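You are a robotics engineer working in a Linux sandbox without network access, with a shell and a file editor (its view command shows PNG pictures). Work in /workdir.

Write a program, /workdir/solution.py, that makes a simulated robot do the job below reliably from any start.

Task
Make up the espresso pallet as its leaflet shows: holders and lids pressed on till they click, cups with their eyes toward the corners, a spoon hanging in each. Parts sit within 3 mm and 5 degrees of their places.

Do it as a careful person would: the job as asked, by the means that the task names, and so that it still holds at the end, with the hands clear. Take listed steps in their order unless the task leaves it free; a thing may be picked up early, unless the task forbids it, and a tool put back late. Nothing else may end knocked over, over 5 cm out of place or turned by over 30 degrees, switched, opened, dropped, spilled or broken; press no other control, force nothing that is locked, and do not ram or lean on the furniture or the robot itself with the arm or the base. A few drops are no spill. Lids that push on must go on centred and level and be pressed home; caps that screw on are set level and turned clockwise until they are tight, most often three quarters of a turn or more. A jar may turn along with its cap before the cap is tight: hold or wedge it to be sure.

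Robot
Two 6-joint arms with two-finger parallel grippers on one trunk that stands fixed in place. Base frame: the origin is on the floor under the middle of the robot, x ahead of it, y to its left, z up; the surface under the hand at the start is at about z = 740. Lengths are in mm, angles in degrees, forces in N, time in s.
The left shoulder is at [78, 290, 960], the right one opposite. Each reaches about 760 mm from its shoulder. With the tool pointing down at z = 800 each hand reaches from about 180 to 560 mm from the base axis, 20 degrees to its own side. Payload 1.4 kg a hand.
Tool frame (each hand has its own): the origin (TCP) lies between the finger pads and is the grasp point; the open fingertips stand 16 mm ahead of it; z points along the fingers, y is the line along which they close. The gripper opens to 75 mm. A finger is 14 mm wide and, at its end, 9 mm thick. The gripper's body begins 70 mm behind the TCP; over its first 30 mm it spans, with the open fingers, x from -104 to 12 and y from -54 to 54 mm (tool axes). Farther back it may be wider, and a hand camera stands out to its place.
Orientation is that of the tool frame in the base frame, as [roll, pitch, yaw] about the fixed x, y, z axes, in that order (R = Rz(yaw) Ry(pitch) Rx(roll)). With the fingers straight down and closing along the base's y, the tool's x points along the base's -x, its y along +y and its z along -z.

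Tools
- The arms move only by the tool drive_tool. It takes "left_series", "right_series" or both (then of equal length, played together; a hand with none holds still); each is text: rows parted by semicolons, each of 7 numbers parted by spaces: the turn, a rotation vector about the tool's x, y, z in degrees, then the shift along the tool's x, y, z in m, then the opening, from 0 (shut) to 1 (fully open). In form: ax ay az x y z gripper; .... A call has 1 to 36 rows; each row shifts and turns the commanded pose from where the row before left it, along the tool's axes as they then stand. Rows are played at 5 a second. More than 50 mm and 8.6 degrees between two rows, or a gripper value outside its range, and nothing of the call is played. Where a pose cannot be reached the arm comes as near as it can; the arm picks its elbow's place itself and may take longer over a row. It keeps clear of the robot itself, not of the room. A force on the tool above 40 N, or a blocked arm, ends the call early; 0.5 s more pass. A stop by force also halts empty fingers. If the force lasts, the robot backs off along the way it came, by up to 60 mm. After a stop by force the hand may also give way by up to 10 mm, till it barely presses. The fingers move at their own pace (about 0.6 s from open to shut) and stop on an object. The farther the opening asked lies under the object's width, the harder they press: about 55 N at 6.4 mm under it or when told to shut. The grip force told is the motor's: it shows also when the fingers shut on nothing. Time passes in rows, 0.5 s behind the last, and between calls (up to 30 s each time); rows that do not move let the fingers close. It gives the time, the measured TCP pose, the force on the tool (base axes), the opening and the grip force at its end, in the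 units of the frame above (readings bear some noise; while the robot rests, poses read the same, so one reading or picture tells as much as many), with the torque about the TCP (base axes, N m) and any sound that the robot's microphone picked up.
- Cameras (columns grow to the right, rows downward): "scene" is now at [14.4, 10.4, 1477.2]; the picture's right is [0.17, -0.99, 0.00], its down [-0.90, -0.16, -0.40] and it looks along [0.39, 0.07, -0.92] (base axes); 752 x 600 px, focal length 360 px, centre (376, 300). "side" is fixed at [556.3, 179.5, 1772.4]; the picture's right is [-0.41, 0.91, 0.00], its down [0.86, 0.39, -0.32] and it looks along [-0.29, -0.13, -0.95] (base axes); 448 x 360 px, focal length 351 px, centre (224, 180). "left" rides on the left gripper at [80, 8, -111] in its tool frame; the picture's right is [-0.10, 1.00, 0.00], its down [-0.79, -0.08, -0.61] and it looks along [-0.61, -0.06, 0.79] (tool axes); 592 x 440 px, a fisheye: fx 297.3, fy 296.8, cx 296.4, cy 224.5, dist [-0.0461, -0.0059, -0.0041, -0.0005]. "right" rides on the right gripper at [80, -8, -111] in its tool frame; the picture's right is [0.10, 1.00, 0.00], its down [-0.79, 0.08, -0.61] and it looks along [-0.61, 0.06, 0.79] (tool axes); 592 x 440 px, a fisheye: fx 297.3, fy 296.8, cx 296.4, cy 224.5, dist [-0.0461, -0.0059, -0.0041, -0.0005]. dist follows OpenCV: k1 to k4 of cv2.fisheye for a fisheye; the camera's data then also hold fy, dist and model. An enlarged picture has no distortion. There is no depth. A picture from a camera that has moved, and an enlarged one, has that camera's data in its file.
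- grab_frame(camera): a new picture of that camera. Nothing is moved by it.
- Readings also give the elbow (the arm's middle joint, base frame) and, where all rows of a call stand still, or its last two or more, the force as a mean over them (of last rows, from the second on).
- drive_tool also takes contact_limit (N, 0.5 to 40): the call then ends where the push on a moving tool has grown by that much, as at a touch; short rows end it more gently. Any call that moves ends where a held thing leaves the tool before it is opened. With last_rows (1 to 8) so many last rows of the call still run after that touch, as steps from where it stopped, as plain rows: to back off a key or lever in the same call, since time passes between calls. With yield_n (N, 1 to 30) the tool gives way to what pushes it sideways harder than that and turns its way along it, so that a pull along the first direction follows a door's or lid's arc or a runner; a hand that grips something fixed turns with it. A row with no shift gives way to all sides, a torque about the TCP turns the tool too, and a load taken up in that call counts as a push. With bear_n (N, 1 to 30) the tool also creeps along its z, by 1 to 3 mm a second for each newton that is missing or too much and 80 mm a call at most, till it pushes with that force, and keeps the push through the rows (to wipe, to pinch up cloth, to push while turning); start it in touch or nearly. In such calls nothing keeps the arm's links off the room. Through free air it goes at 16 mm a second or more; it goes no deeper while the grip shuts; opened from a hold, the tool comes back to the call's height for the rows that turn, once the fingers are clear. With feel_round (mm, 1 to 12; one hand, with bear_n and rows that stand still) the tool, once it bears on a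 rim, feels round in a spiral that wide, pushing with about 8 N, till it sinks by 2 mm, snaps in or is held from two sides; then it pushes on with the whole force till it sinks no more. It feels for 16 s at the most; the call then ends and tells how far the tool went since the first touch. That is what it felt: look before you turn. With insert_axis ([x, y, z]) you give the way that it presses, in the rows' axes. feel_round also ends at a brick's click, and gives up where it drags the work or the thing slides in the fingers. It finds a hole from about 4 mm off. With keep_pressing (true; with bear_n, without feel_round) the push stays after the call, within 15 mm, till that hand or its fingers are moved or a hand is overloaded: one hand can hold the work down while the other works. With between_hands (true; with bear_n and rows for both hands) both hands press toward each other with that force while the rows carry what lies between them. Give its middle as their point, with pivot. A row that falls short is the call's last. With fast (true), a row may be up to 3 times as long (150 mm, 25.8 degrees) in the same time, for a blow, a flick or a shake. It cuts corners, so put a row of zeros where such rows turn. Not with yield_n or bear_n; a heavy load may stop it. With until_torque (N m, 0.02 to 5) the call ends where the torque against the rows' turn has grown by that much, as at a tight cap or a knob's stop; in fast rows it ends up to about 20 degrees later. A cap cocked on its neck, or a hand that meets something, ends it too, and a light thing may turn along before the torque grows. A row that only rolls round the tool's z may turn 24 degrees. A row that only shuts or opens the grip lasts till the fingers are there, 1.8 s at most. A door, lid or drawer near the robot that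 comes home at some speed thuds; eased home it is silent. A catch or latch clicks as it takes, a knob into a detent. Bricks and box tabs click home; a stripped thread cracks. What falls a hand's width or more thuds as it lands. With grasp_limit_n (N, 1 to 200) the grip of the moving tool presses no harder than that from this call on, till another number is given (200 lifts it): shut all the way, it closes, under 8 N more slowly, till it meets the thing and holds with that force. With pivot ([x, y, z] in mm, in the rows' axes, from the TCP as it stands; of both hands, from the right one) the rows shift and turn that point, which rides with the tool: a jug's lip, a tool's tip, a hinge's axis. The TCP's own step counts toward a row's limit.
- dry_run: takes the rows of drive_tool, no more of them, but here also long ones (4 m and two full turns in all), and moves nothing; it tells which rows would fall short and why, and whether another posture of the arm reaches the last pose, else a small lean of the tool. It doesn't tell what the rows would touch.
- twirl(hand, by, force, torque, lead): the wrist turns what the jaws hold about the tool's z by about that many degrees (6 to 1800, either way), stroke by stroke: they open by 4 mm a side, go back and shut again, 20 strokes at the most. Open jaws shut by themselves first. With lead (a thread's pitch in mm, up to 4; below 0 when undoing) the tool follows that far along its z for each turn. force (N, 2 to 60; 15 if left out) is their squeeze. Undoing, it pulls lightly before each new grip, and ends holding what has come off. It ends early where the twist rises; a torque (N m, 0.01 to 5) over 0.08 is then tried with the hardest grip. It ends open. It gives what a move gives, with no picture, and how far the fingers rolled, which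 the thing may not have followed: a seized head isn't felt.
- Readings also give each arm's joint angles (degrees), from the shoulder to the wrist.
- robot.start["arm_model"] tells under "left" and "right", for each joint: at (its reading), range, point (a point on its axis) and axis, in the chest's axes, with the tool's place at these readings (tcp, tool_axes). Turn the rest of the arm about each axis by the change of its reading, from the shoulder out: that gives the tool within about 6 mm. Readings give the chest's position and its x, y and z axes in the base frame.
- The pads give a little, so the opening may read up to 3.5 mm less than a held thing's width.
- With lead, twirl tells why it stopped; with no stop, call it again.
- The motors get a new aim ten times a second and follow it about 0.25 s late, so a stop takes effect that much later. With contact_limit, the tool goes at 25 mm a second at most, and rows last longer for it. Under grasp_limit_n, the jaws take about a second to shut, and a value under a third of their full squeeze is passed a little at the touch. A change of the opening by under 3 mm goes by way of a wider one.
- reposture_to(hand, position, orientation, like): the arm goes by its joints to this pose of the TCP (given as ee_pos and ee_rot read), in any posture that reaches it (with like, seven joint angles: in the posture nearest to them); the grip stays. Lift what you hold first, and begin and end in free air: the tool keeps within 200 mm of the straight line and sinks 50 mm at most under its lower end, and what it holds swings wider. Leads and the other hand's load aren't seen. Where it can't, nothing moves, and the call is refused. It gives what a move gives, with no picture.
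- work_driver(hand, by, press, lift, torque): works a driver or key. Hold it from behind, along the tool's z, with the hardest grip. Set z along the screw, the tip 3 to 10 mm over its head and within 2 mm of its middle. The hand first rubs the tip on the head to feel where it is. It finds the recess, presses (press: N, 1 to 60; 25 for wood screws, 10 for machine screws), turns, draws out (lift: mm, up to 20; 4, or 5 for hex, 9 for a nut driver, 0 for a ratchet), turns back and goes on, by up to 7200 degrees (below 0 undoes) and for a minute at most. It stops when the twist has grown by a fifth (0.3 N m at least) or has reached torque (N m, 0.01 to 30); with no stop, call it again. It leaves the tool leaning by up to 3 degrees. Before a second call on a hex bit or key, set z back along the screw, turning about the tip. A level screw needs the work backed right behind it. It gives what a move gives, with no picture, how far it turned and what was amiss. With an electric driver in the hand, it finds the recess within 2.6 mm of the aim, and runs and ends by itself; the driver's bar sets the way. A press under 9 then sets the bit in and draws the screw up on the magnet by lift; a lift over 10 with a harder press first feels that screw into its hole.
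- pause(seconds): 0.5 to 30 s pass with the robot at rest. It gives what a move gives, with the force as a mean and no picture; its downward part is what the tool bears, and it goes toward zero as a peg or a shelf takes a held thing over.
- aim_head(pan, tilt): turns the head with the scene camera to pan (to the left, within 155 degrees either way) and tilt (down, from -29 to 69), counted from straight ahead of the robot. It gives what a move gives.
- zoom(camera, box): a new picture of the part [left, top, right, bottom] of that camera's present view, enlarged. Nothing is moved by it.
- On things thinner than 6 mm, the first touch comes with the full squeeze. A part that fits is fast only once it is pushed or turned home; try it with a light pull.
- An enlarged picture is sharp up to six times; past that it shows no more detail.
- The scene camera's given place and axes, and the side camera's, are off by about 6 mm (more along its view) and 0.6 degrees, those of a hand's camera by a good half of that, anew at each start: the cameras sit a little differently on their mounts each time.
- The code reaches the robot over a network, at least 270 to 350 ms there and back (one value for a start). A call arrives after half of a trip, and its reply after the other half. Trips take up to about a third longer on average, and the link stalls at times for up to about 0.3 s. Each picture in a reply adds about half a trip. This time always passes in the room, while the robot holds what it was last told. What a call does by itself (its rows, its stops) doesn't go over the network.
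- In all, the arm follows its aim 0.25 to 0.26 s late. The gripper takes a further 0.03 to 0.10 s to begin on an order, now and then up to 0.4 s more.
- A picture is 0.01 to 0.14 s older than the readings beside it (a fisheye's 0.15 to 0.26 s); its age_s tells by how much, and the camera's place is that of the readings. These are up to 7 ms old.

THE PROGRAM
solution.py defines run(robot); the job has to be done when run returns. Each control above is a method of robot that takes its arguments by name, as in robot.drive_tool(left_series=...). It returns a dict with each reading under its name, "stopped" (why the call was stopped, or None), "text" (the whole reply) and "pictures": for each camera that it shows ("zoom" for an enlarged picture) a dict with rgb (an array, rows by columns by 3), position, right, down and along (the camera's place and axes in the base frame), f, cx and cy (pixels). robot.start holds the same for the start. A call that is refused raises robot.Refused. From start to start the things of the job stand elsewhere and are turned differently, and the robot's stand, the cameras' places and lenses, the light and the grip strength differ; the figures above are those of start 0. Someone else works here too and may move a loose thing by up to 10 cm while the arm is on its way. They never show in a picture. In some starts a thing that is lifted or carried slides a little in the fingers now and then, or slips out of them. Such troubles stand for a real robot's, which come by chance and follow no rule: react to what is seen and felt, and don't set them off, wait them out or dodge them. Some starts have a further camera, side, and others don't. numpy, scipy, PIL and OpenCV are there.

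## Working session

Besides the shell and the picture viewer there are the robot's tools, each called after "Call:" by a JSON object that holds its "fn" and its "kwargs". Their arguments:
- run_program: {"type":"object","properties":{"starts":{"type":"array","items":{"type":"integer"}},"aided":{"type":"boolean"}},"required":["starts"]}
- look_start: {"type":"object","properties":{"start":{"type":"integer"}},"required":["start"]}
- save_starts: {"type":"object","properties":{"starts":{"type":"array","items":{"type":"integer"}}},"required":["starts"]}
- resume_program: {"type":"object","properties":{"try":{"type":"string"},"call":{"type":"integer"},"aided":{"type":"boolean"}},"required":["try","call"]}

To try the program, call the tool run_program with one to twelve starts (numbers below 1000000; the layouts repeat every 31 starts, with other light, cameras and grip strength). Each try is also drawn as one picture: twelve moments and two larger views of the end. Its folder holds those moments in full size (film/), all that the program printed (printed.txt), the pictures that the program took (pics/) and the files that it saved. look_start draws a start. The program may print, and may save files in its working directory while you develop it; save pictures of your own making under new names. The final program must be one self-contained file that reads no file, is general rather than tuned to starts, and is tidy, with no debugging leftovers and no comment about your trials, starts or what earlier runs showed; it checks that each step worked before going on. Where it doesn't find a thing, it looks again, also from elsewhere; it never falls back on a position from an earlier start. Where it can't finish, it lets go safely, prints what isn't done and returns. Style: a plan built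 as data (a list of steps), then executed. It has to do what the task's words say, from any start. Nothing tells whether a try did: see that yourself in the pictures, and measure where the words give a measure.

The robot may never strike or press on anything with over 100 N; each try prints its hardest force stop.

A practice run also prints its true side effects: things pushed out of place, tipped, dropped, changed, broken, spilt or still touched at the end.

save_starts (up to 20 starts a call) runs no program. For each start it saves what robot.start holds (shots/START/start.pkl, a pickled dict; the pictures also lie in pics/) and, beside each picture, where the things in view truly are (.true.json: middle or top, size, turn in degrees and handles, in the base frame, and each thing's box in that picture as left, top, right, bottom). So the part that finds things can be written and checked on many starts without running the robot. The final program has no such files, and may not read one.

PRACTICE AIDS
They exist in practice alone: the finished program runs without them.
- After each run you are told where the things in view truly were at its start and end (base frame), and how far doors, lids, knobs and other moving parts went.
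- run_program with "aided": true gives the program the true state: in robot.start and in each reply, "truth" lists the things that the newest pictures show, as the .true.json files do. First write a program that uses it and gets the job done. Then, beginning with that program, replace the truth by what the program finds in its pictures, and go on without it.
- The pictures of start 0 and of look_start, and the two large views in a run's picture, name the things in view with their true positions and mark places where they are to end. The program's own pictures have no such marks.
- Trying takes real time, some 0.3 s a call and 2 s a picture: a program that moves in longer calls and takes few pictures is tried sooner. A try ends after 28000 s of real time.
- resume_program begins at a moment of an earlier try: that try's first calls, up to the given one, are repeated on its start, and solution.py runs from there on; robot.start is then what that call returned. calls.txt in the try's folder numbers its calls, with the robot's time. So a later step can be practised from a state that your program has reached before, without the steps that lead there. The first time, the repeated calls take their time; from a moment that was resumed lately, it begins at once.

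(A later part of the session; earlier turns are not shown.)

```bash
cd /workdir; cat dev/x1.py | head -70; for s in 63 64 70 37; do echo "=== $s"; grep -E "HANG|HUNG|RES|EXP" runs/020_start$s/log.txt | cut -c1-220 | head -40; done
```

```text
# ---- experiment: stiffness, finger edge, spoon release variants
T0=time.time(); DR=[]
_drive=Arm.drive
def _d(s,*a,**k):
    r=_drive(s,*a,**k)
    DR.append((CALL[0],s.name,s.aim,s.read,s.trail,LAST[s.name+'_ft_force'],LAST[s.name+'_moment'],LAST.get(s.name+'_joint angles'),r,TAG[0])); return r
Arm.drive=_d; TAG=['']
def slot():
    for k in range(12):
        try: os.mkdir(f'/workdir/dev/slots/{k}'); return k
        except FileExistsError: pass
def probe_bear(J,arm):
    H=J.hands; spots=[s for s in J.planner.clearings(J.bench.all_of(CUP)[0])]
    for pitch,swing in ((0,0),(25,0),(45,0),(-16,0),(30,50)):
        opts=[(a,hand_pose(s,bearing(s-SHOULDER*[1,a.side,1])+swing*a.side,pitch)@shift(z=-TIP)) for s in spots for a in J.arms]
        opts=[(a,t) for a,t in opts if J.planner.squeeze(HOLDER,raised(t,3),20,J.bench.obstacles())<np.inf]
        if not opts: continue
        arm,tool=min(opts,key=lambda x:J.planner.strain(*x,30)+(x[0] is not arm)*0.5)
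        if J.planner.strain(arm,tool,30)==np.inf: continue
        arm.opening=20; H.travel(arm,raised(tool,30)); arm.settle(raised(tool,22),0.5)
        TAG[0]=f'touch{pitch}'
        arm.drive([raised(arm.aim,-45)],3,contact_limit=7); arm.relax(); arm.relax()
        at=arm.pose; log('PROBE',pitch,swing,at[:3,3],'F',LAST[arm.name+'_ft_force'],'tipz',apply(at,[0,0,TIP])[2])
        arm.load=Part(HOLDER,shift(z=TIP),arm); TAG[0]=f'bear{pitch}'
        for f in (7,15,23): arm.bear(at,f)
        arm.load=None; arm.relax(); TAG[0]=f'raw{pitch}'; base=arm.aim
        for d in (3,6,10):
            arm.drive([raised(base,-d)]*2,4); log('raw',d,LAST[arm.name+'_ft_force'],rel(at,arm.pose))
            if arm.push>20: break
        arm.relax(); TAG[0]=''; arm.lift(40)
def probe_edge(J):
    H=J.hands; plate=J.bench.plate; P=J.planner
    def tool_at(k,d,z,pitch): return plate.pose@turn(2,90*k)@hand_pose((-84.6-d,0,z),0,pitch)@shift(z=-TIP)
    others=J.bench.obstacles(plate)
    c=[(P.strain(a,tool_at(k,20,-24,0),40)+P.strain(a,tool_at(k,5,-2,0),40)+P.squeeze(HOLDER,tool_at(k,35,-24,0),20,others),k,a.name) for k in range(4) for a in J.arms]
    cost,k,name=min(c); arm=[a for a in J.arms if a.name==name][0]; log('EDGE',cost,k,name)
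    if cost==np.inf: return
    arm.opening=20; H.travel(arm,tool_at(k,0,40,0)); J.eyes.sight(arm,plate,14,apply(tool_at(k,-10,0,0),[0,0,TIP]))
    def loc(): return apply(inv(plate.pose@turn(2,90*k)@shift(x=-84.6)),apply(arm.pose,[0,0,TIP]))
    arm.settle(tool_at(k,-9,12,0),1); J.eyes.sight(arm,plate,4,apply(arm.pose,[0,0,TIP]))
    arm.drive([raised(arm.aim,-25)],3,contact_limit=6); arm.relax(); log('top',loc()); arm.lift(10)
    for z,pitch in ((-3,0),(-7,0),(-12,0),(-17,0),(-22,0),(-22,-10),(-22,-18)):
        d=8-z*math.tan(math.radians(53-pitch))
        if P.strain(arm,tool_at(k,d,z,pitch),20)==np.inf or P.squeeze(HOLDER,tool_at(k,d+4,z,pitch),20,others)==np.inf: continue
        arm.step_to(tool_at(k,d+4,10,pitch)); arm.step_to(tool_at(k,d+4,z,pitch)); arm.settle(tool_at(k,d+4,z,pitch),0.7)
        way=(plate.pose@turn(2,90*k))[:3,0]; out=[]; TAG[0]='edge'
        for i in range(26):
            arm.drive([shift(*way*2)@arm.aim],4); out.append(loc()[[0,2]])
            if arm.lag>5.5: break
        log('edge',z,pitch,'ang',hp(arm.pose),np.array(out[-7:]).T.round(1).tolist(),LAST[arm.name+'_ft_force']); TAG[0]=''
        arm.step_to(tool_at(k,d+4,z,pitch)); arm.step_to(tool_at(k,d+4,12,pitch))
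    arm.lift(40); J.eyes.sight(arm,plate,14,apply(tool_at(k,-10,0,0),[0,0,TIP]))
VAR=[(2,2.3,2),(0,0,2),(0.5,3.3,1.5),(0,0,8)]
UP=EYE@shift(z=HANG)
_let=Hands.let_go
def _l(s,arm,pose,base):
    p=arm.load
    if p.kind is SPOON and base is not None:
        arm.look(p.middle,60)
        log('PRE',to_twist(inv(base.pose@EYE)@p.pose@shift(z=-HANG)),'w',arm.width,[(t['name'][-3:],t['centre'],t['yaw'],t['tilt']) for t in TRUTH[0] if t['name'][-3:] in('cup','oon') and norm(np.array(t['centre'][:2])-p.pose[:2,3])<40])
    _let(s,arm,pose,base)
Hands.let_go=_l
def experiment(robot):
    global HUNG,TO_WALL,DROPS
    k=slot(); J=Job(robot); J.prepare(); log('SLOT',k,time.time()-T0)
    try:
        if k%2==0: probe_bear(J,J.arms[k//2%2])
        else: probe_edge(J)
    except Trouble as t: log('probe failed',t); J.recover()
    J.bench.level()
=== 63
[546] RESULT (0.5, 3.3, 1.5) [0.1 0.6 -0.3 8.5 -6. 177.8] cup [0.8 -1.2 -1. -0.3 0.2 0.7] [([339.0, 23.0, 823.0], -140.0, 6)] [([362.0, 43.0, 811.0], -141.0, 0)] 1076
[597] RESULT (0, 0, 8) [0.1 0.3 -0.2 5. -2.7 173.1] cup [0.9 -1. -0.5 -0.2 0.4 2.3] [([339.0, 22.0, 823.0], -145.0, 3)] [([361.0, 42.0, 811.0], -139.0, 0)] 1177
[650] RESULT (2, 2.3, 2) [-0.2 -0.5 -0.1 -0.9 -5.9 -179. ] cup [-0. -0.1 -1.2 0.3 0.1 3.3] [([479.0, 10.0, 823.0], -47.0, 5)] [([459.0, 34.0, 811.0], -47.0, 0)] 1274
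[705] RESULT (0, 0, 2) [-0.4 -0.4 0.3 -2.7 -2.6 -179.9] cup [-0.8 0. -0.6 0.6 0.2 3.4] [([479.0, 11.0, 823.0], -48.0, 3)] [([459.0, 34.0, 811.0], -47.0, 0)] 1364
[969] RESULT (0, 0, 8) [0.4 0.4 -0. -4.4 5.2 -177.5] cup [-1.1 0. 0.1 0.3 0.2 1.3] [([479.0, 11.0, 823.0], -47.0, 5), ([445.0, -14.0, 743.0], 156.0, 91)] [([458.0, 33.0, 811.0], -49.0, 0)] 1833
[1025] RESULT (2, 2.3, 2) [0.5 -0.1 -0.1 -9.1 -2. -178.7] cup [0.6 -0.6 0.5 -0.2 0.2 2.2] [([339.0, 24.0, 823.0], -137.0, 5)] [([362.0, 43.0, 811.0], -139.0, 0)] 1928
[1078] RESULT (0, 0, 2) [0.3 0. 0.1 3.7 3.9 178.3] cup [0.7 -1.1 0.9 -0.2 0.3 2.8] [([338.0, 23.0, 823.0], -139.0, 3)] [([361.0, 43.0, 811.0], -139.0, 0)] 2016
[1136] RESULT (0.5, 3.3, 1.5) [0.4 -0. -0.2 8.4 3.1 176.1] cup [1. -0.7 1.1 -0.2 0.3 1.8] [([338.0, 24.0, 823.0], -142.0, 5)] [([362.0, 43.0, 811.0], -139.0, 0)] 2111
[1188] RESULT (0, 0, 8) [0. -0. 0. 4.9 4.6 178.8] cup [1.6 -0.4 1.3 -0.2 0.3 0.5] [([337.0, 24.0, 823.0], -141.0, 4)] [([361.0, 42.0, 811.0], -141.0, 0)] 2198
[1349] RESULT (0.5, 3.3, 1.5) [-0. 0.1 0.1 0.5 1. 176.9] cup [-0.4 0.2 0.8 0.3 -0. -3.3] [([477.0, 6.0, 823.0], -57.0, 2), ([445.0, -14.0, 743.0], 156.0, 91)] [([459.0, 31.0, 811.0], -54.0, 0)] 2500
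[1475] RESULT (2, 2.3, 2) [-0.2 0.3 -0. 0.5 -1.2 178.4] cup [2.4 0.3 1.5 0. 0.1 -0.8] [([337.0, 23.0, 823.0], -142.0, 1)] [([361.0, 42.0, 811.0], -142.0, 0)] 2704
[1529] RESULT (0, 0, 2) [0.5 0.2 -0. 2.7 -0.8 178.9] cup [2.8 0.3 1.6 0. 0.1 -1.2] [([336.0, 23.0, 823.0], -142.0, 2)] [([361.0, 42.0, 811.0], -143.0, 0)] 2796
=== 64
[326] RESULT (0, 0, 2) [0.6 0.2 -0.3 11.3 -3.4 179.3] cup [0. -0.4 0.6 -0.2 0.4 -0.1] [([349.0, 42.0, 823.0], -136.0, 7)] [([370.0, 63.0, 811.0], -136.0, 0)] 543
[403] RESULT (0, 0, 8) [0.3 0.3 0.3 -4.8 -0.3 -178. ] cup [1.8 -0.1 1. -0.2 0.4 -1.3] [([347.0, 39.0, 823.0], -134.0, 3)] [([369.0, 61.0, 811.0], -136.0, 0)] 675
[454] RESULT (2, 2.3, 2) [-0.6 0.2 0.6 -2.8 -0.6 -179.6] cup [2.2 0.2 0.8 -0.3 0.3 -2. ] [([348.0, 41.0, 823.0], -137.0, 1)] [([370.0, 62.0, 811.0], -136.0, 0)] 754
[508] RESULT (0, 0, 2) [-0.7 -0.3 0.1 -0.1 0.5 -178.3] cup [1.2 0. 0.3 -0.1 0.5 -1.2] [([349.0, 40.0, 823.0], -135.0, 1)] [([370.0, 62.0, 811.0], -135.0, 0)] 845
[570] RESULT (0.5, 3.3, 1.5) [0.8 -0.2 -0.3 -9.4 -4.5 -178.7] cup [1.3 -0.4 1.4 -0.4 0.5 -5.9] [([344.0, 43.0, 823.0], -141.0, 7)] [([368.0, 61.0, 811.0], -141.0, 0)] 949
[621] RESULT (0, 0, 8) [0.1 -0.1 -0.1 5.4 -0.1 178.5] cup [2.6 -0.5 1.3 -0.4 0.3 -6.3] [([344.0, 42.0, 823.0], -144.0, 3)] [([368.0, 61.0, 811.0], -141.0, 0)] 1039
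[670] RESULT (2, 2.3, 2) [0.1 0.2 -0. -7. 4.5 -176.2] cup [2.3 -0.3 0.9 -0.5 0.4 -6.5] [([346.0, 43.0, 823.0], -137.0, 4)] [([369.0, 62.0, 811.0], -142.0, 0)] 1126
[720] RESULT (0, 0, 2) [-0.7 -0.8 0.3 -4. -3.4 -177.4] cup [1.5 -0.1 0.4 -0.4 0.6 -6.5] [([346.0, 45.0, 823.0], -142.0, 3)] [([370.0, 63.0, 811.0], -141.0, 0)] 1212
[771] RESULT (0.5, 3.3, 1.5) [0.1 -0.7 -0.3 -6.2 -0.6 -176.3] cup [0.4 0.5 0.1 -0.5 0.9 -6.8] [([346.0, 45.0, 823.0], -140.0, 3)] [([370.0, 63.0, 811.0], -143.0, 0)] 1294
[821] RESULT (0, 0, 8) [-0.8 -0.3 0.4 0.2 -0.1 -176.1] cup [-0.2 0.6 -0.5 -0.7 1.1 -7.2] [([346.0, 45.0, 823.0], -141.0, 1)] [([370.0, 63.0, 811.0], -142.0, 0)] 1369
[884] RESULT (2, 2.3, 2) [-0.2 -0.3 -0. -1.7 -1.6 -177.9] cup [-0.7 0.5 0.2 -1. 1.3 -8. ] [([345.0, 45.0, 823.0], -142.0, 2)] [([369.0, 63.0, 811.0], -143.0, 0)] 1473
[1028] RESULT (0.5, 3.3, 1.5) [0.5 0.5 -0.3 6.9 -5.4 179.4] cup [0.4 1.6 0.7 0.1 0.8 -18.4] [([343.0, 48.0, 823.0], -153.0, 6)] [([369.0, 63.0, 811.0], -154.0, 0)] 1728
[1081] RESULT (0, 0, 8) [-0.5 -0.5 -0.1 -2.2 -1.2 -178.1] cup [0.3 1.2 0.3 -0.5 0.6 -18.3] [([342.0, 50.0, 823.0], -152.0, 1)] [([369.0, 63.0, 811.0], -153.0, 0)] 1814
[1134] RESULT (2, 2.3, 2) [-0.4 -0.5 -0. -2. -1. -178.3] cup [-0.3 1.1 -0.2 -0.6 0.7 -19.1] [([342.0, 51.0, 823.0], -153.0, 1)] [([369.0, 64.0, 811.0], -154.0, 0)] 1896
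[1187] RESULT (0, 0, 2) [0.6 0. -0.2 -5.5 3.6 -178.8] cup [-0.6 1.1 -0.5 -0.7 0.7 -19.2] [([342.0, 50.0, 823.0], -154.0, 3)] [([369.0, 64.0, 811.0], -154.0, 0)] 1970
=== 70
[341] RESULT (0, 0, 8) [0.6 0.1 -0.3 5.5 0.2 179.7] cup [0.4 -0.4 0.4 0.1 0.3 0.7] [([340.0, 136.0, 823.0], 135.0, 3)] [([362.0, 114.0, 811.0], 135.0, 0)] 565
[396] RESULT (2, 2.3, 2) [0.2 0.2 -0.1 -5.2 -1.9 -179.4] cup [1.8 -0.2 0.8 0.1 0.3 0.6] [([340.0, 136.0, 823.0], 139.0, 3)] [([361.0, 115.0, 811.0], 135.0, 0)] 658
[448] RESULT (0, 0, 2) [0.5 -0.3 -0.1 7.9 4.8 177.7] cup [2.5 -0.2 1.1 0.2 0.3 2.5] [([339.0, 136.0, 823.0], 135.0, 6)] [([360.0, 115.0, 811.0], 137.0, 0)] 744
[502] RESULT (0.5, 3.3, 1.5) [-0. 0.2 -0. 5. -1.3 178.6] cup [2.5 0. 0.7 0.1 0.3 2. ] [([339.0, 135.0, 823.0], 136.0, 2)] [([361.0, 115.0, 811.0], 136.0, 0)] 837
[554] RESULT (0, 0, 8) [0.2 -0. 0.2 2. 0.3 176.7] cup [2. -0.1 0.1 0. 0.5 1.4] [([339.0, 137.0, 823.0], 133.0, 1)] [([361.0, 115.0, 811.0], 136.0, 0)] 925
[604] RESULT (2, 2.3, 2) [-0.2 0.3 0. 2.4 -2.3 179.4] cup [1.9 -0.3 -0.1 -0.1 0.6 1.6] [([339.0, 136.0, 823.0], 136.0, 2)] [([361.0, 115.0, 811.0], 136.0, 0)] 1015
[656] RESULT (0, 0, 2) [0. 0.1 -0.1 4.4 -0.5 179.3] cup [1.6 -0.1 -0.1 -0.1 0.7 1.4] [([340.0, 136.0, 823.0], 136.0, 2)] [([361.0, 115.0, 811.0], 136.0, 0)] 1106
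[709] RESULT (0.5, 3.3, 1.5) [0.2 -0.1 -0. 6.8 2.2 177.8] cup [1.2 0.3 -0.5 -0.6 0.9 1.4] [([341.0, 136.0, 823.0], 135.0, 3)] [([362.0, 114.0, 811.0], 135.0, 0)] 1198
[789] RESULT (0, 0, 8) [0.4 -0.3 -0.1 6.7 5.3 179.4] cup [0.5 -0.2 -1.1 -1. 1.4 2.6] [([341.0, 136.0, 823.0], 137.0, 4)] [([362.0, 114.0, 811.0], 136.0, 0)] 1327
[842] RESULT (2, 2.3, 2) [-0.2 0.3 0. -1.1 -0.5 179.6] cup [0.7 -0.4 -1.4 -1.1 1.3 2.1] [([338.0, 136.0, 823.0], 137.0, 2)] [([361.0, 115.0, 811.0], 136.0, 0)] 1414
[895] RESULT (0, 0, 2) [0.4 0.2 -0.2 5.8 -1.5 179.6] cup [0.9 -0.2 -1.5 -1.2 1.4 2.1] [([339.0, 136.0, 823.0], 137.0, 3)] [([361.0, 115.0, 811.0], 136.0, 0)] 1499
[949] RESULT (0.5, 3.3, 1.5) [0.3 -0.3 -0. 6.4 3.7 177.4] cup [0.7 -0.1 -1.8 -1.1 1.4 2.3] [([339.0, 136.0, 823.0], 134.0, 4)] [([361.0, 114.0, 811.0], 136.0, 0)] 1596
[1002] RESULT (0, 0, 8) [-0.3 0.1 0.1 1.8 0.4 178.4] cup [0.7 0.3 -1.8 -1.2 1.5 1.9] [([339.0, 135.0, 823.0], 136.0, 1)] [([361.0, 114.0, 811.0], 136.0, 0)] 1681
[1056] RESULT (2, 2.3, 2) [-0.1 -0.1 0.3 0.8 4.9 179.6] cup [0.8 0.4 -1.7 -1.1 1.7 2.9] [([338.0, 135.0, 823.0], 138.0, 2)] [([360.0, 114.0, 811.0], 137.0, 0)] 1769
[1110] RESULT (0, 0, 2) [-0. -0.1 0.3 -3.6 -4.6 -179.6] cup [0.9 0.3 -1.6 -0.9 1.8 4.3] [([338.0, 134.0, 823.0], 141.0, 2)] [([360.0, 114.0, 811.0], 138.0, 0)] 1853
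[1163] RESULT (0.5, 3.3, 1.5) [-0.5 0. 0.2 -4.3 3.2 177.8] cup [0.7 0.6 -1.9 -0.8 2. 4.8] [([338.0, 134.0, 824.0], 139.0, 5)] [([361.0, 113.0, 811.0], 139.0, 0)] 1932
[1220] RESULT (0, 0, 8) [-0.5 -1.5 1.3 5.1 14.6 178.2] cup [0.4 0.5 -2.1 -0.8 2.2 5.6] [([338.0, 132.0, 823.0], 142.0, 2)] [([362.0, 112.0, 811.0], 139.0, 0)] 2018
=== 37
[219] RESULT (2, 2.3, 2) [-0. 0.3 -0.1 2.3 -3. 178.7] cup [0.7 -0.8 0.6 0.2 0.1 -1.5] [([308.0, 38.0, 823.0], -140.0, 2)] [([331.0, 58.0, 811.0], -140.0, 0)] 494
[270] RESULT (0, 0, 2) [0.4 0.3 -0. -3.5 5.5 -177.9] cup [1.8 -0.7 1.1 -0. 0.2 -2.3] [([308.0, 36.0, 823.0], -137.0, 4)] [([330.0, 57.0, 811.0], -139.0, 0)] 576
[321] RESULT (0.5, 3.3, 1.5) [0.4 0.4 0. -8.2 6.2 -178.9] cup [2.2 -0.7 1.1 -0. 0.2 -0.9] [([309.0, 36.0, 823.0], -137.0, 6)] [([330.0, 57.0, 811.0], -138.0, 0)] 659
[372] RESULT (0, 0, 8) [-0. 0.2 0.1 4.7 -5. 179.6] cup [2.4 0.2 1.3 0. 0.2 -2.2] [([309.0, 36.0, 823.0], -140.0, 4)] [([331.0, 56.0, 811.0], -139.0, 0)] 739
[423] RESULT (2, 2.3, 2) [-0.3 -0.3 0. -6.2 -2.2 -177.1] cup [3.4 -0.1 0.6 0.2 0.3 -1.9] [([309.0, 37.0, 823.0], -138.0, 3)] [([331.0, 57.0, 811.0], -138.0, 0)] 828
[480] RESULT (0, 0, 2) [0.1 0.1 -0.1 8.4 3.8 175.1] cup [1.9 0.6 0.2 0.3 0.6 -0.8] [([309.0, 39.0, 823.0], -141.0, 4)] [([332.0, 58.0, 811.0], -139.0, 0)] 926
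```

```bash
cd /workdir; cat src/c_parts.py src/g_plan.py
```

```text
# ---------------------------------------------------------------- the parts' shapes
# A part's frame lies in the middle of its underside, x toward its eye or tab. A spoon's
# lies in the middle of its bowl, x across the bowl's flat. The plate's lies on its top.

TABLE = 740.0
PLATE_TOP = TABLE + 27.0
STUD = 43.0                         # from the plate's middle lines
HOLDER_FLOOR = 5.0
LID_SEAT = 67.5                     # a lid's lower edge over the cup's foot
EYE = shift(37.1, 0, 64.1)          # the mouth of the slot, in the cup's frame
HANG = 13.3                         # a hanging bowl's middle over the slot's mouth
SPOON_TIP = 66.9                    # under the bowl's middle
RACK_SLOTS = [shift(0, y, 62.0 + HANG) for y in (-57, -19, 19, 57)]
HUNG = EYE @ turn(1, -2) @ shift(z=HANG)        # a spoon, as it is let go
SIGNS = list(itertools.product((1, -1), repeat=2))
CORNERS = [standing(i * STUD, j * STUD, 0, bearing([i, j])) for i, j in SIGNS]     # x toward the corner

HOLDER_RING = placed([Solid(lathe([(28, 0), (28, 11.4)]), 'green', 'holder')])
HOLDER_LINES = placed([Solid(lathe([(22.55, 11.7)]), 'any', 'holder', flat=True),
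                       Solid(lathe([(5.4, HOLDER_FLOOR - 0.4)]), 'any', 'holder', 1, flat=True)])
PRONG = Solid(np.r_[box((22.6, 28), (-2.85, 2.85), (11.3,)), box((22.2,), (-2.85, 2.85), (19.8,)),
                    box((24.6, 26.7), (-2.85, 2.85), (24.7,))], 'green', 'holder', 1.5)
PRONGS = [(PRONG, turn(2, 90 * k)) for k in range(4)]

CUP_BODY = placed([
    Solid(lathe([(19.9, 2), (24.05, 51.9)]), 'blue'),
    Solid(lathe([(24.8, 51.9), (25.8, 64.1)]), 'any', step=3),
    Solid(lathe([(24.85, 64.1), (26, 77.7), (25.7, 78)]), 'any', step=3),
    Solid(lathe([(24.25, 78.1)]), 'dark', flat=True)])
EYE_PLAN = np.r_[box((26.5, 41.3), (-7.9, 7.9), (0,)), box((42.3,), (-6.9, 6.9), (0,))]
CUP_EYE = placed([
    Solid(np.r_[box((22,), (-7.9, 7.9), (51.9, 64.1)), EYE_PLAN + [0, 0, 51.9], EYE_PLAN + [0, 0, 64.1]],
          'any', step=1.2),
    Solid(EYE_PLAN + [0, 0, 64.15], 'any', step=1.2, flat=True),
    Solid(box((34.75, 39.45), (-4.4, 4.4), (64.2,)), 'dark', step=0.8, flat=True)])

LID_BODY = placed([Solid(lathe([(29.45, 0), (29.5, 11), (27.8, 12.9)]), 'blue', 'lid'),
                   Solid(lathe([(26, 11), (26, 14.7)]), 'blue', 'lid')])
LID_TAB = placed([Solid(np.vstack([lathe([(r, 15.9)], x, y * side, 16) for side in (1, -1)
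                                   for r, x, y in ((2.4, -1.55, 2.6), (4.6, 16.35, 0.4))]),
                        'pale', step=0.8, flat=True)])

BOWL = Solid(np.vstack([lathe([(math.cos(a), math.sin(a))], count=16)
                        for a in np.linspace(-1.45, 1.45, 19)]) * [2.5, 9.8, 15.1],
             'any', 'spoon', 1.2)
SHANK, SHANK_END = (
    Solid(np.vstack([box((-0.8, 0.8), (-w, w), (z,)) for w, z in profile]), 'any', 'spoon', step)
    for step, profile in ((1.2, ((1.7, -14), (3.1, -50), (3.2, -57), (2.75, -62.4), (1.3, -66))),
                          (0.3, ((1.9, -64), (0.9, -SPOON_TIP)))))

RACK_FRAME = placed([
    Solid(box((-10.3, 10.3), (-76, 76), (50.2, 62)), 'any', step=5),
    Solid(box((-17.9, 17.9), (-81.9, 81.9), (0, 5.5)), 'any', step=5),
    Solid(box((-31.6, 31.6), (-69.8, 69.8), (-0.5, 4.2)), 'dark', step=5),
    *(Solid(box((-11.6, 11.6), (76.2 * s, 81.9 * s), (5.5, 62)), 'any', step=5) for s in (1, -1))])

PLATE_SHEET = placed([Solid(box((-84.6, 84.6), (-84.6, 84.6), (-0.5, 0)), 'any', step=4)])
STUD_HEAD = Solid(lathe([(5, 0), (5, 3), (3.8, 4)], count=24), 'any', step=1.5)
SCREW_HEAD = Solid(lathe([(3.2, 0), (3, 1.6)], count=16), 'any', step=2)
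PLATE_HEADS = [(head, shift(i * at, j * at)) for i, j in SIGNS
               for head, at in ((STUD_HEAD, STUD), (SCREW_HEAD, 72))]


LEAFLET_SHEET = [(Solid(box((0, 2), (-214, 214), (0, 304)), 'light', step=10), turn(1, 30))]
LEAFLET_STAND = placed([Solid(np.r_[box((-8, 170), (-222, 222), (0,)),
                                    box((146, 170), (-222, 222), (268,))])])
BOARD_EDGE = np.array([150.0, 860.0])                       # x and z; the board carries the arms
BOARD = placed([Solid(box((-80, BOARD_EDGE[0] + 6), (-450, 450), (790, BOARD_EDGE[1])))])


@dataclass(eq=False)
class Kind:
    """What parts of one sort have in common."""
    name: str
    body: list                      # the pieces that show where it is
    marks: list                     # the pieces that show how it is turned
    bulk: list                      # plain shapes round it, to keep clear of
    period: float                   # the turn after which it looks the same
    middle: float                   # the height of its middle
    radius: float                   # of a ball round that middle
    count: int = 4
    foot: float = TABLE             # the height of its frame when it stands on the table
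    width: float = 0.0              # across the grip
    tips: float = 0.0               # how far down the fingertips go to grip it
    force: float = 200.0            # the most that the grip may press with, in N
    rough: list = None              # the pieces to search the bench for, if not the body
    lines: list = ()                # more of its edges, for the last touch to a fit

    def __post_init__(self):
        self.rough = self.rough or self.body
        self.whole = self.body + self.marks + list(self.lines)
        self.marks_alone = silent(self.body) + self.marks
        self.skin = np.vstack([apply(at, solid.points[::1 + len(solid.points) // 70])
                               for solid, at in self.bulk])


HOLDER = Kind('holder', HOLDER_RING, PRONGS, placed([Solid(lathe([(28.5, 0), (28.5, 25)], count=20))]),
              period=90, middle=10, radius=33, width=56, tips=3.7, lines=HOLDER_LINES)
CUP = Kind('cup', CUP_BODY, CUP_EYE,
           placed([Solid(lathe([(20, 0), (26, 60), (26, 78)], count=20)), CUP_EYE[0][0]]),
           period=360, middle=45, radius=50, width=51, tips=57)
LID = Kind('lid', LID_BODY, LID_TAB,
           placed([Solid(lathe([(29.6, 0), (29.6, 11), (26, 14.8), (21, 16)], count=24))]),
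           period=360, middle=8, radius=31, width=59, tips=4)
SPOON = Kind('spoon', placed([BOWL, SHANK, SHANK_END]), [], placed([BOWL, SHANK]), period=180, middle=-26,
             radius=43, width=19, tips=-9, force=12, rough=placed([Solid(BOWL.points, 'dark', step=4)]))
RACK = Kind('rack', RACK_FRAME, [], RACK_FRAME, period=180, middle=45, radius=95, count=1,
            rough=RACK_FRAME[:3])
PLATE = Kind('plate', PLATE_SHEET + PLATE_HEADS, [],
             placed([Solid(box(*[np.linspace(-85, 85, 5)] * 2, (-27, -2)))]) + PLATE_HEADS[::2],
             period=90, middle=0, radius=120, count=1, foot=PLATE_TOP, rough=PLATE_SHEET)
LEAFLET = Kind('leaflet', LEAFLET_SHEET, [], LEAFLET_STAND, period=360, middle=130, radius=300, count=1)


class Part:
    """A thing on the bench. It moves with its `base`, a part or an arm, if it has one."""

    def __init__(self, kind, offset=SAME, base=None):
        self.kind, self.offset, self.base = kind, offset, base
        self.seat = offset              # where it was meant to sit on its base
        self.lost = base is None        # its place is not known
        self.fast = False               # it has snapped on its base
        self.handled = False            # a hand has moved it
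        self.marks_seen = False         # its last sighting showed how it is turned
        self.wanted = False             # it is where it belongs

    def rest(self, pose, base):
        self.base, self.lost = base, False
        self.offset = pose if base is None else inv(base.pose) @ pose

    @property
    def pose(self):
        return self.offset if self.base is None else self.base.pose @ self.offset

    @pose.setter
    def pose(self, pose):
        self.rest(pose, self.base)

    @property
    def root(self):
        return self.base.root if isinstance(self.base, Part) else self

    @property
    def middle(self):
        return apply(self.pose, [0, 0, self.kind.middle])


def moved(model, pose):
    return [(solid, pose @ at) for solid, at in model]


def bulk_of(parts):
    return [piece for part in parts for piece in moved(part.kind.bulk, part.pose)]


def gaps(points, solids, enough=30.0):
    """How far each point is from the nearest of the solids, up to `enough`."""
    least = np.full(len(points), enough)
    middles, radii = balls_round(solids)
    nears = cdist(middles, points) < radii[:, None] + enough
    for i in np.flatnonzero(nears.any(1)):
        (solid, at), near = solids[i], nears[i]
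        least[near] = np.minimum(least[near], solid.distance((points[near] - at[:3, 3]) @ at[:3, :3]))
    return least


# ---------------------------------------------------------------- grasps and ways

HOVER = 36.0                        # the hand looks from this far over a grasp
PITCHES = (0, 8, -8, 16, -16, 24, -24, 31, 38, 45, 49, 53)
LOOKOUT = shift(x=-15, z=-115)      # the tool, from the middle of a thing that it looks over
LIFTS = {HOLDER: 30.0, CUP: 42.0, LID: 32.0, SPOON: 82.0}       # to come clear of a seat
DROPS = (8, 15, 22, 29)             # a spoon is let go this far over its seat
SAFE = 20.0                         # kept from all things on the way


@functools.cache
def grasps_of(kind):
    """The tool's poses in a part's frame that hold it between the fingertips: (cost, pose)."""
    grasps = []
    for heading, pitch in itertools.product(range(0, 360, 180 if kind is SPOON else 15), PITCHES):
        cost, tool = abs(pitch - 4) / 14, hand_pose((0, 0, 0), heading, pitch)
        if kind is SPOON:
            grasps += [(cost + aside ** 2 / 2, tool @ shift(aside, 0, -TIP - kind.tips)) for aside in (0, -2, 2)]
        elif {CUP: abs(wrap(heading, 180)) <= 45, HOLDER: abs(wrap(heading, 90)) != 30}.get(kind, True):
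            grasps.append((cost + 3 * (kind is CUP and abs(wrap(heading)) < 90),
                           raised(tool, kind.tips) @ shift(-1 - 8 * math.sin(math.radians(pitch)), 0, -TIP)))
    return grasps


def opening_for(kind):
    return min(FULL_OPENING, kind.width + (9 if kind is SPOON else 18))


def loose_opening(kind):
    return kind.width + (6 if kind is SPOON else 10)


def nearby(solids, pose):
    return [(solid, at) for solid, at in solids
            if norm(apply(at, solid.middle)[:2] - pose[:2, 3]) < solid.radius + 260]


@dataclass
class Move:
    """One arm takes a part with this grasp, and sets it at `offset` on `base`."""
    arm: Arm
    part: Part
    grasp: np.ndarray               # the tool in the part's frame
    base: Part
    offset: np.ndarray
    drop: float = 0.0               # how far over its seat it is let go
    cost: float = 0.0

    @property
    def goal(self):
        return self.offset if self.base is None else self.base.pose @ self.offset

    def tools(self):
        """Where the tool is to take the part, and where it is to leave it."""
        return self.part.pose @ self.grasp, raised(self.goal, self.drop) @ self.grasp


class Planner:
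    """Chooses arms, grasps and ways that keep clear of the bench's things."""

    def __init__(self, bench, arms):
        self.bench, self.arms = bench, arms
        self.shunned = []           # (arm, tool pose, cost) where something did not work

    def strain(self, arm, tool, lift):
        """How awkward it is to hold the tool there and to lift it; inf where it cannot."""
        room = arm.room(tool)
        if room > 4:
            room = min(room, arm.room(raised(tool, lift)) + 2)
        body = arm.body_room(tool) if room > 4 else -np.inf
        if body < -8:
            return np.inf
        return 20 / room + max(0, 20 - body) / 8 + sum(
            cost for other, pose, cost in self.shunned if other is arm and norm(to_twist(inv(pose) @ tool)) < 12)

    @staticmethod
    def blindness(kind, base, goal, tool):
        """How ill the hand's camera shows a seat from there: at a slant, or from behind the lid."""
        pitch = math.degrees(math.asin(-tool[2, 0]))
        if base is None:
            return 0
        if kind is not SPOON:
            return max(0, pitch - 31) / 3
        if base.kind is CUP and tool[:3, 1] @ goal[:3, 1] > 0:
            return 1 + max(0, pitch) ** 2 / 70 if pitch < 28 else np.inf
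        return 0

    def squeeze(self, kind, tool, opening, solids):
        """How tight it is for the hand there; inf where it would touch something."""
        skin = hand_skin(opening)
        if kind is SPOON:
            skin = np.r_[skin, hand_skin(kind.width)[:2 * len(FINGER_SKIN)]]
        else:
            skin[:, 2] = np.minimum(skin[:, 2], TIP - 5)
        points, near = apply(tool, skin), skin[:, 2] > -25
        gap = np.minimum(gaps(points, solids, 20.0), points[:, 2] - TABLE)
        least = min(gap[near].min() + (1.7 if kind is SPOON else 0), gap[~near].min() - 5)
        return 8 / least if least > 2.5 else np.inf

    def grasps(self, kind, start, solids):
        """The ways to take a part that stands at `start`: (cost, arm, grasp), best first."""
        found = []
        solids = nearby(solids, start) + moved(kind.bulk[1:] if kind is CUP else [], start)
        for arm, (cost, grasp) in itertools.product(self.arms, grasps_of(kind)):
            cost += self.strain(arm, start @ grasp, max(HOVER, LIFTS[kind]))
            if cost < np.inf:
                cost += self.squeeze(kind, start @ grasp, opening_for(kind), solids)
            if cost < np.inf:
                found.append((cost, arm, grasp))
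        return sorted(found, key=lambda item: item[0])

    def best_move(self, part, grasps, base, offset, solids, limit=np.inf):
        """The best move of a part to a place with one of the grasps, or None."""
        kind, best = part.kind, None
        goal = offset if base is None else base.pose @ offset
        solids = nearby(solids, goal)
        for (first, arm, grasp), angle in itertools.product(grasps, range(0, 360, kind.period)):
            if first + 1 >= limit:
                break
            tool = goal @ turn(2, angle) @ grasp
            cost = first + self.blindness(kind, base, goal, tool) + self.strain(arm, tool, LIFTS[kind])
            for drop in DROPS if kind is SPOON else (0,):
                total = cost + max(0, drop - DROPS[0]) / 7
                if total + 0.5 < limit:
                    total += self.squeeze(kind, raised(tool, drop), loose_opening(kind), solids)
                    if total < limit:
                        limit, best = total, Move(arm, part, grasp, base, offset @ turn(2, angle), drop, total)
        return best

    def best_shove(self, handles, motion):
        """The best move that takes one of the handles through a small level motion, or None."""
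        moves = [Move(arm, handle, grasp, None, motion @ handle.pose, 0,
                      cost + self.strain(arm, motion @ handle.pose @ grasp, HOVER)) for handle in handles
                 for cost, arm, grasp in self.grasps(handle.kind, handle.pose, self.bench.obstacles(handle))]
        return min((move for move in moves if move.cost < np.inf), key=lambda move: move.cost, default=None)

    def plate_shift(self):
        """The shift that the plate needs for its cups' eyes to be clear of the robot's board, or None."""
        bench, plate = self.bench, self.bench.plate
        lack = BOARD_EDGE[0] + 50 - min((plate.pose @ corner @ EYE)[0, 3] for corner in CORNERS)
        others = [part for part in bench.parts if part.root is not plate]
        shifts = (turn(2, swing) @ shift(x=length) @ turn(2, -swing)
                  for length in np.arange(min(lack, 42), 12, -5) for swing in (0, 20, -20))
        return next((motion for motion in shifts if bench.room_for(PLATE, motion @ plate.pose, others) > 8), None)

    def clearings(self, part):
        """Free places on the table, within easy reach."""
        bench = self.bench
        spots = grid(700, 25) + [0, 0, TABLE]
        spots = spots[(spots @ bench.table[:, :3].T + bench.table[:, 3]).max(1) < 0]
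        room = gaps(spots + [0, 0, 12], bench.obstacles(part), 85.0)
        reach = np.hypot(spots[:, 0] - SHOULDER[0], abs(spots[:, 1]) - SHOULDER[1])
        awkward = abs(reach - 370) / 4 + abs(spots[:, 1]) / 20 - room
        chosen = []
        for i in np.argsort(awkward):
            if room[i] > part.kind.radius + 14 and spots[i, 0] > 260 and len(chosen) < 6 \
                    and all(norm(spots[i] - other) > 60 for other in chosen):
                chosen.append(spots[i])
        return chosen

    def rests(self, part):
        """Places where the part may be set down on its way: (base, offset)."""
        if part.kind is SPOON:
            slots = [(cup, HUNG) for cup in self.bench.all_of(CUP)]
            slots = [(rack, slot) for rack in self.bench.all_of(RACK) for slot in RACK_SLOTS] + slots
            return [(base, slot) for base, slot in slots
                    if all(apart(base.pose @ slot, spoon.pose) > 15 for spoon in self.bench.all_of(SPOON))]
        return [(None, standing(*spot, yaw)) for spot in self.clearings(part)
                for yaw in np.arange(0, part.kind.period, 30)]

    def hardship(self, parts, goal, solids):
        """How hard it would be to bring the parts straight to the goal, all told."""
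        moves = [self.best_move(part, self.grasps(part.kind, part.pose, solids), None, goal, solids)
                 for part in parts]
        return sum(move.cost if move else 100 for move in moves)

    def next_move(self, parts, base, offset):
        """The move that brings one of the parts to the place, or else nearer to it."""
        best, least, grasps = None, np.inf, {}
        for part in parts:
            solids = self.bench.obstacles(part)
            grasps[part] = self.grasps(part.kind, part.pose, solids)
            best = self.best_move(part, grasps[part], base, offset, solids, least) or best
            least = best.cost if best else least
        if least < 11 or (best and apart(best.part.pose, best.goal) < 15):
            return best
        part = min(parts, key=lambda p: grasps[p][0][0] if grasps[p] else np.inf)
        solids = self.bench.obstacles(part)
        for rest in self.rests(part):
            move = self.best_move(part, grasps[part], *rest, solids, least - 6)
            onward = move and self.best_move(part, self.grasps(part.kind, move.goal, solids), base, offset,
                                             solids, least - move.cost - 3)
            if onward:
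                best, least = move, move.cost + onward.cost + 3
            if least < 13:
                break
        return best

    def lookouts(self, arms, part, heading=None):
        """Poses high over the part, best first and each from another side: (arm, pose).

        They show a cup's eye; a spoon is seen aslant from outside, which shows its lean both ways.
        """
        cup = next((p for p in (part, part.base) if p and p.kind is CUP), None)
        hung = any(member.kind is SPOON for member in self.bench.group_of(part))
        solids, skin = nearby(self.bench.obstacles(), part.pose), hand_skin(FULL_OPENING)
        views, taken = [], []
        for arm, swing, pitch in itertools.product(arms, range(-180, 180, 15), (-10, 0, 12, 25, 40, 55)):
            facing = swing + (arm.heading if heading is None else heading)
            tool = hand_pose(part.middle, facing, pitch) @ LOOKOUT
            tool = raised(tool, max(0, TABLE + 125 - tool[2, 3]))
            cost = abs(swing) / 70 + abs(pitch - 25 * hung) / 15 + min(apart(arm.pose, tool), 300) / 100
            if cup:
                behind = math.cos(math.radians(facing - yaw_of(cup.pose)))
                cost += max(14 * (behind + 0.6), -3 * (behind + 0.6)) if hung \
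                    else max(0, behind - 0.2) * (4 + pitch / 6)
            views.append((cost + self.strain(arm, tool, 0), facing, arm, tool))
        for cost, facing, arm, tool in sorted(views, key=lambda view: view[0]):
            if cost < np.inf and all(abs(wrap(facing - other)) > 40 for other in taken) \
                    and gaps(apply(tool, skin), solids).min() > 12:
                taken.append(facing)
                yield arm, tool

    def overlook(self, arm, point, heading, pitch=0.0):
        """A pose well over all things that the arm can reach, as near as may be to the one asked for."""
        solids, skin = self.bench.obstacles(), hand_skin(FULL_OPENING)
        for lean, swing in sorted(itertools.product((0, -10, 10, 20, 30), (0, -25, 25, -50, 50)), key=norm):
            tool = standing(*point[:2], TABLE, heading + swing) @ turn(1, -lean) \
                @ hand_pose((0, 0, point[2] - TABLE), 0, pitch)
            if self.strain(arm, tool, 0) < np.inf and gaps(apply(tool, skin), solids, 50.0).min() > 40:
                return tool
        return None

    def way(self, arm, goal):
        """Poses that lead up, across and down to the goal."""
        start, load = arm.pose, arm.load
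        skin = hand_skin(max(arm.opening, arm.width))
        if load:
            skin = np.vstack([skin, apply(load.offset, load.kind.skin)])
        solids = self.bench.obstacles(load)

        def gap(pose):
            points = apply(pose, skin)
            return min(gaps(points, solids).min(), points[:, 2].min() - TABLE, arm.body_room(pose) + 5)

        ways = []
        for height in min(start[2, 3], goal[2, 3]) + np.array([0, 25, 50, 80, 110, 150, 190]):
            for inward in (0, 1):
                tops = [raised(pose, max(0, height - pose[2, 3])) for pose in (start, goal)]
                across = arm.swing(*tops)
                if inward:
                    middle = hand_pose((330, np.mean([top[1, 3] for top in tops]), height), -20 * arm.side)
                    across = arm.swing(tops[0], middle) + arm.swing(middle, tops[1])
                least = min(gap(pose) for pose in across)
                up = [between(start, across[0], share) for share in (0.3, 0.6, 1)]
                down = [between(across[-1], goal, share) for share in (0.4, 0.7, 1)]
                for end, poses in ((start, up), (goal, down)):
                    tightest = min(gap(pose) for pose in poses)
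                    if tightest < min(gap(end), SAFE) - 4:
                        least = min(least, tightest)
                ways.append((least, up + across + across[-1:] + down))
                if least >= SAFE:
                    return ways[-1][1]
        least, poses = max(ways, key=lambda item: item[0])
        if least < 4:
            raise Trouble(f'no clear way for the {arm.name} arm')
        return poses
```

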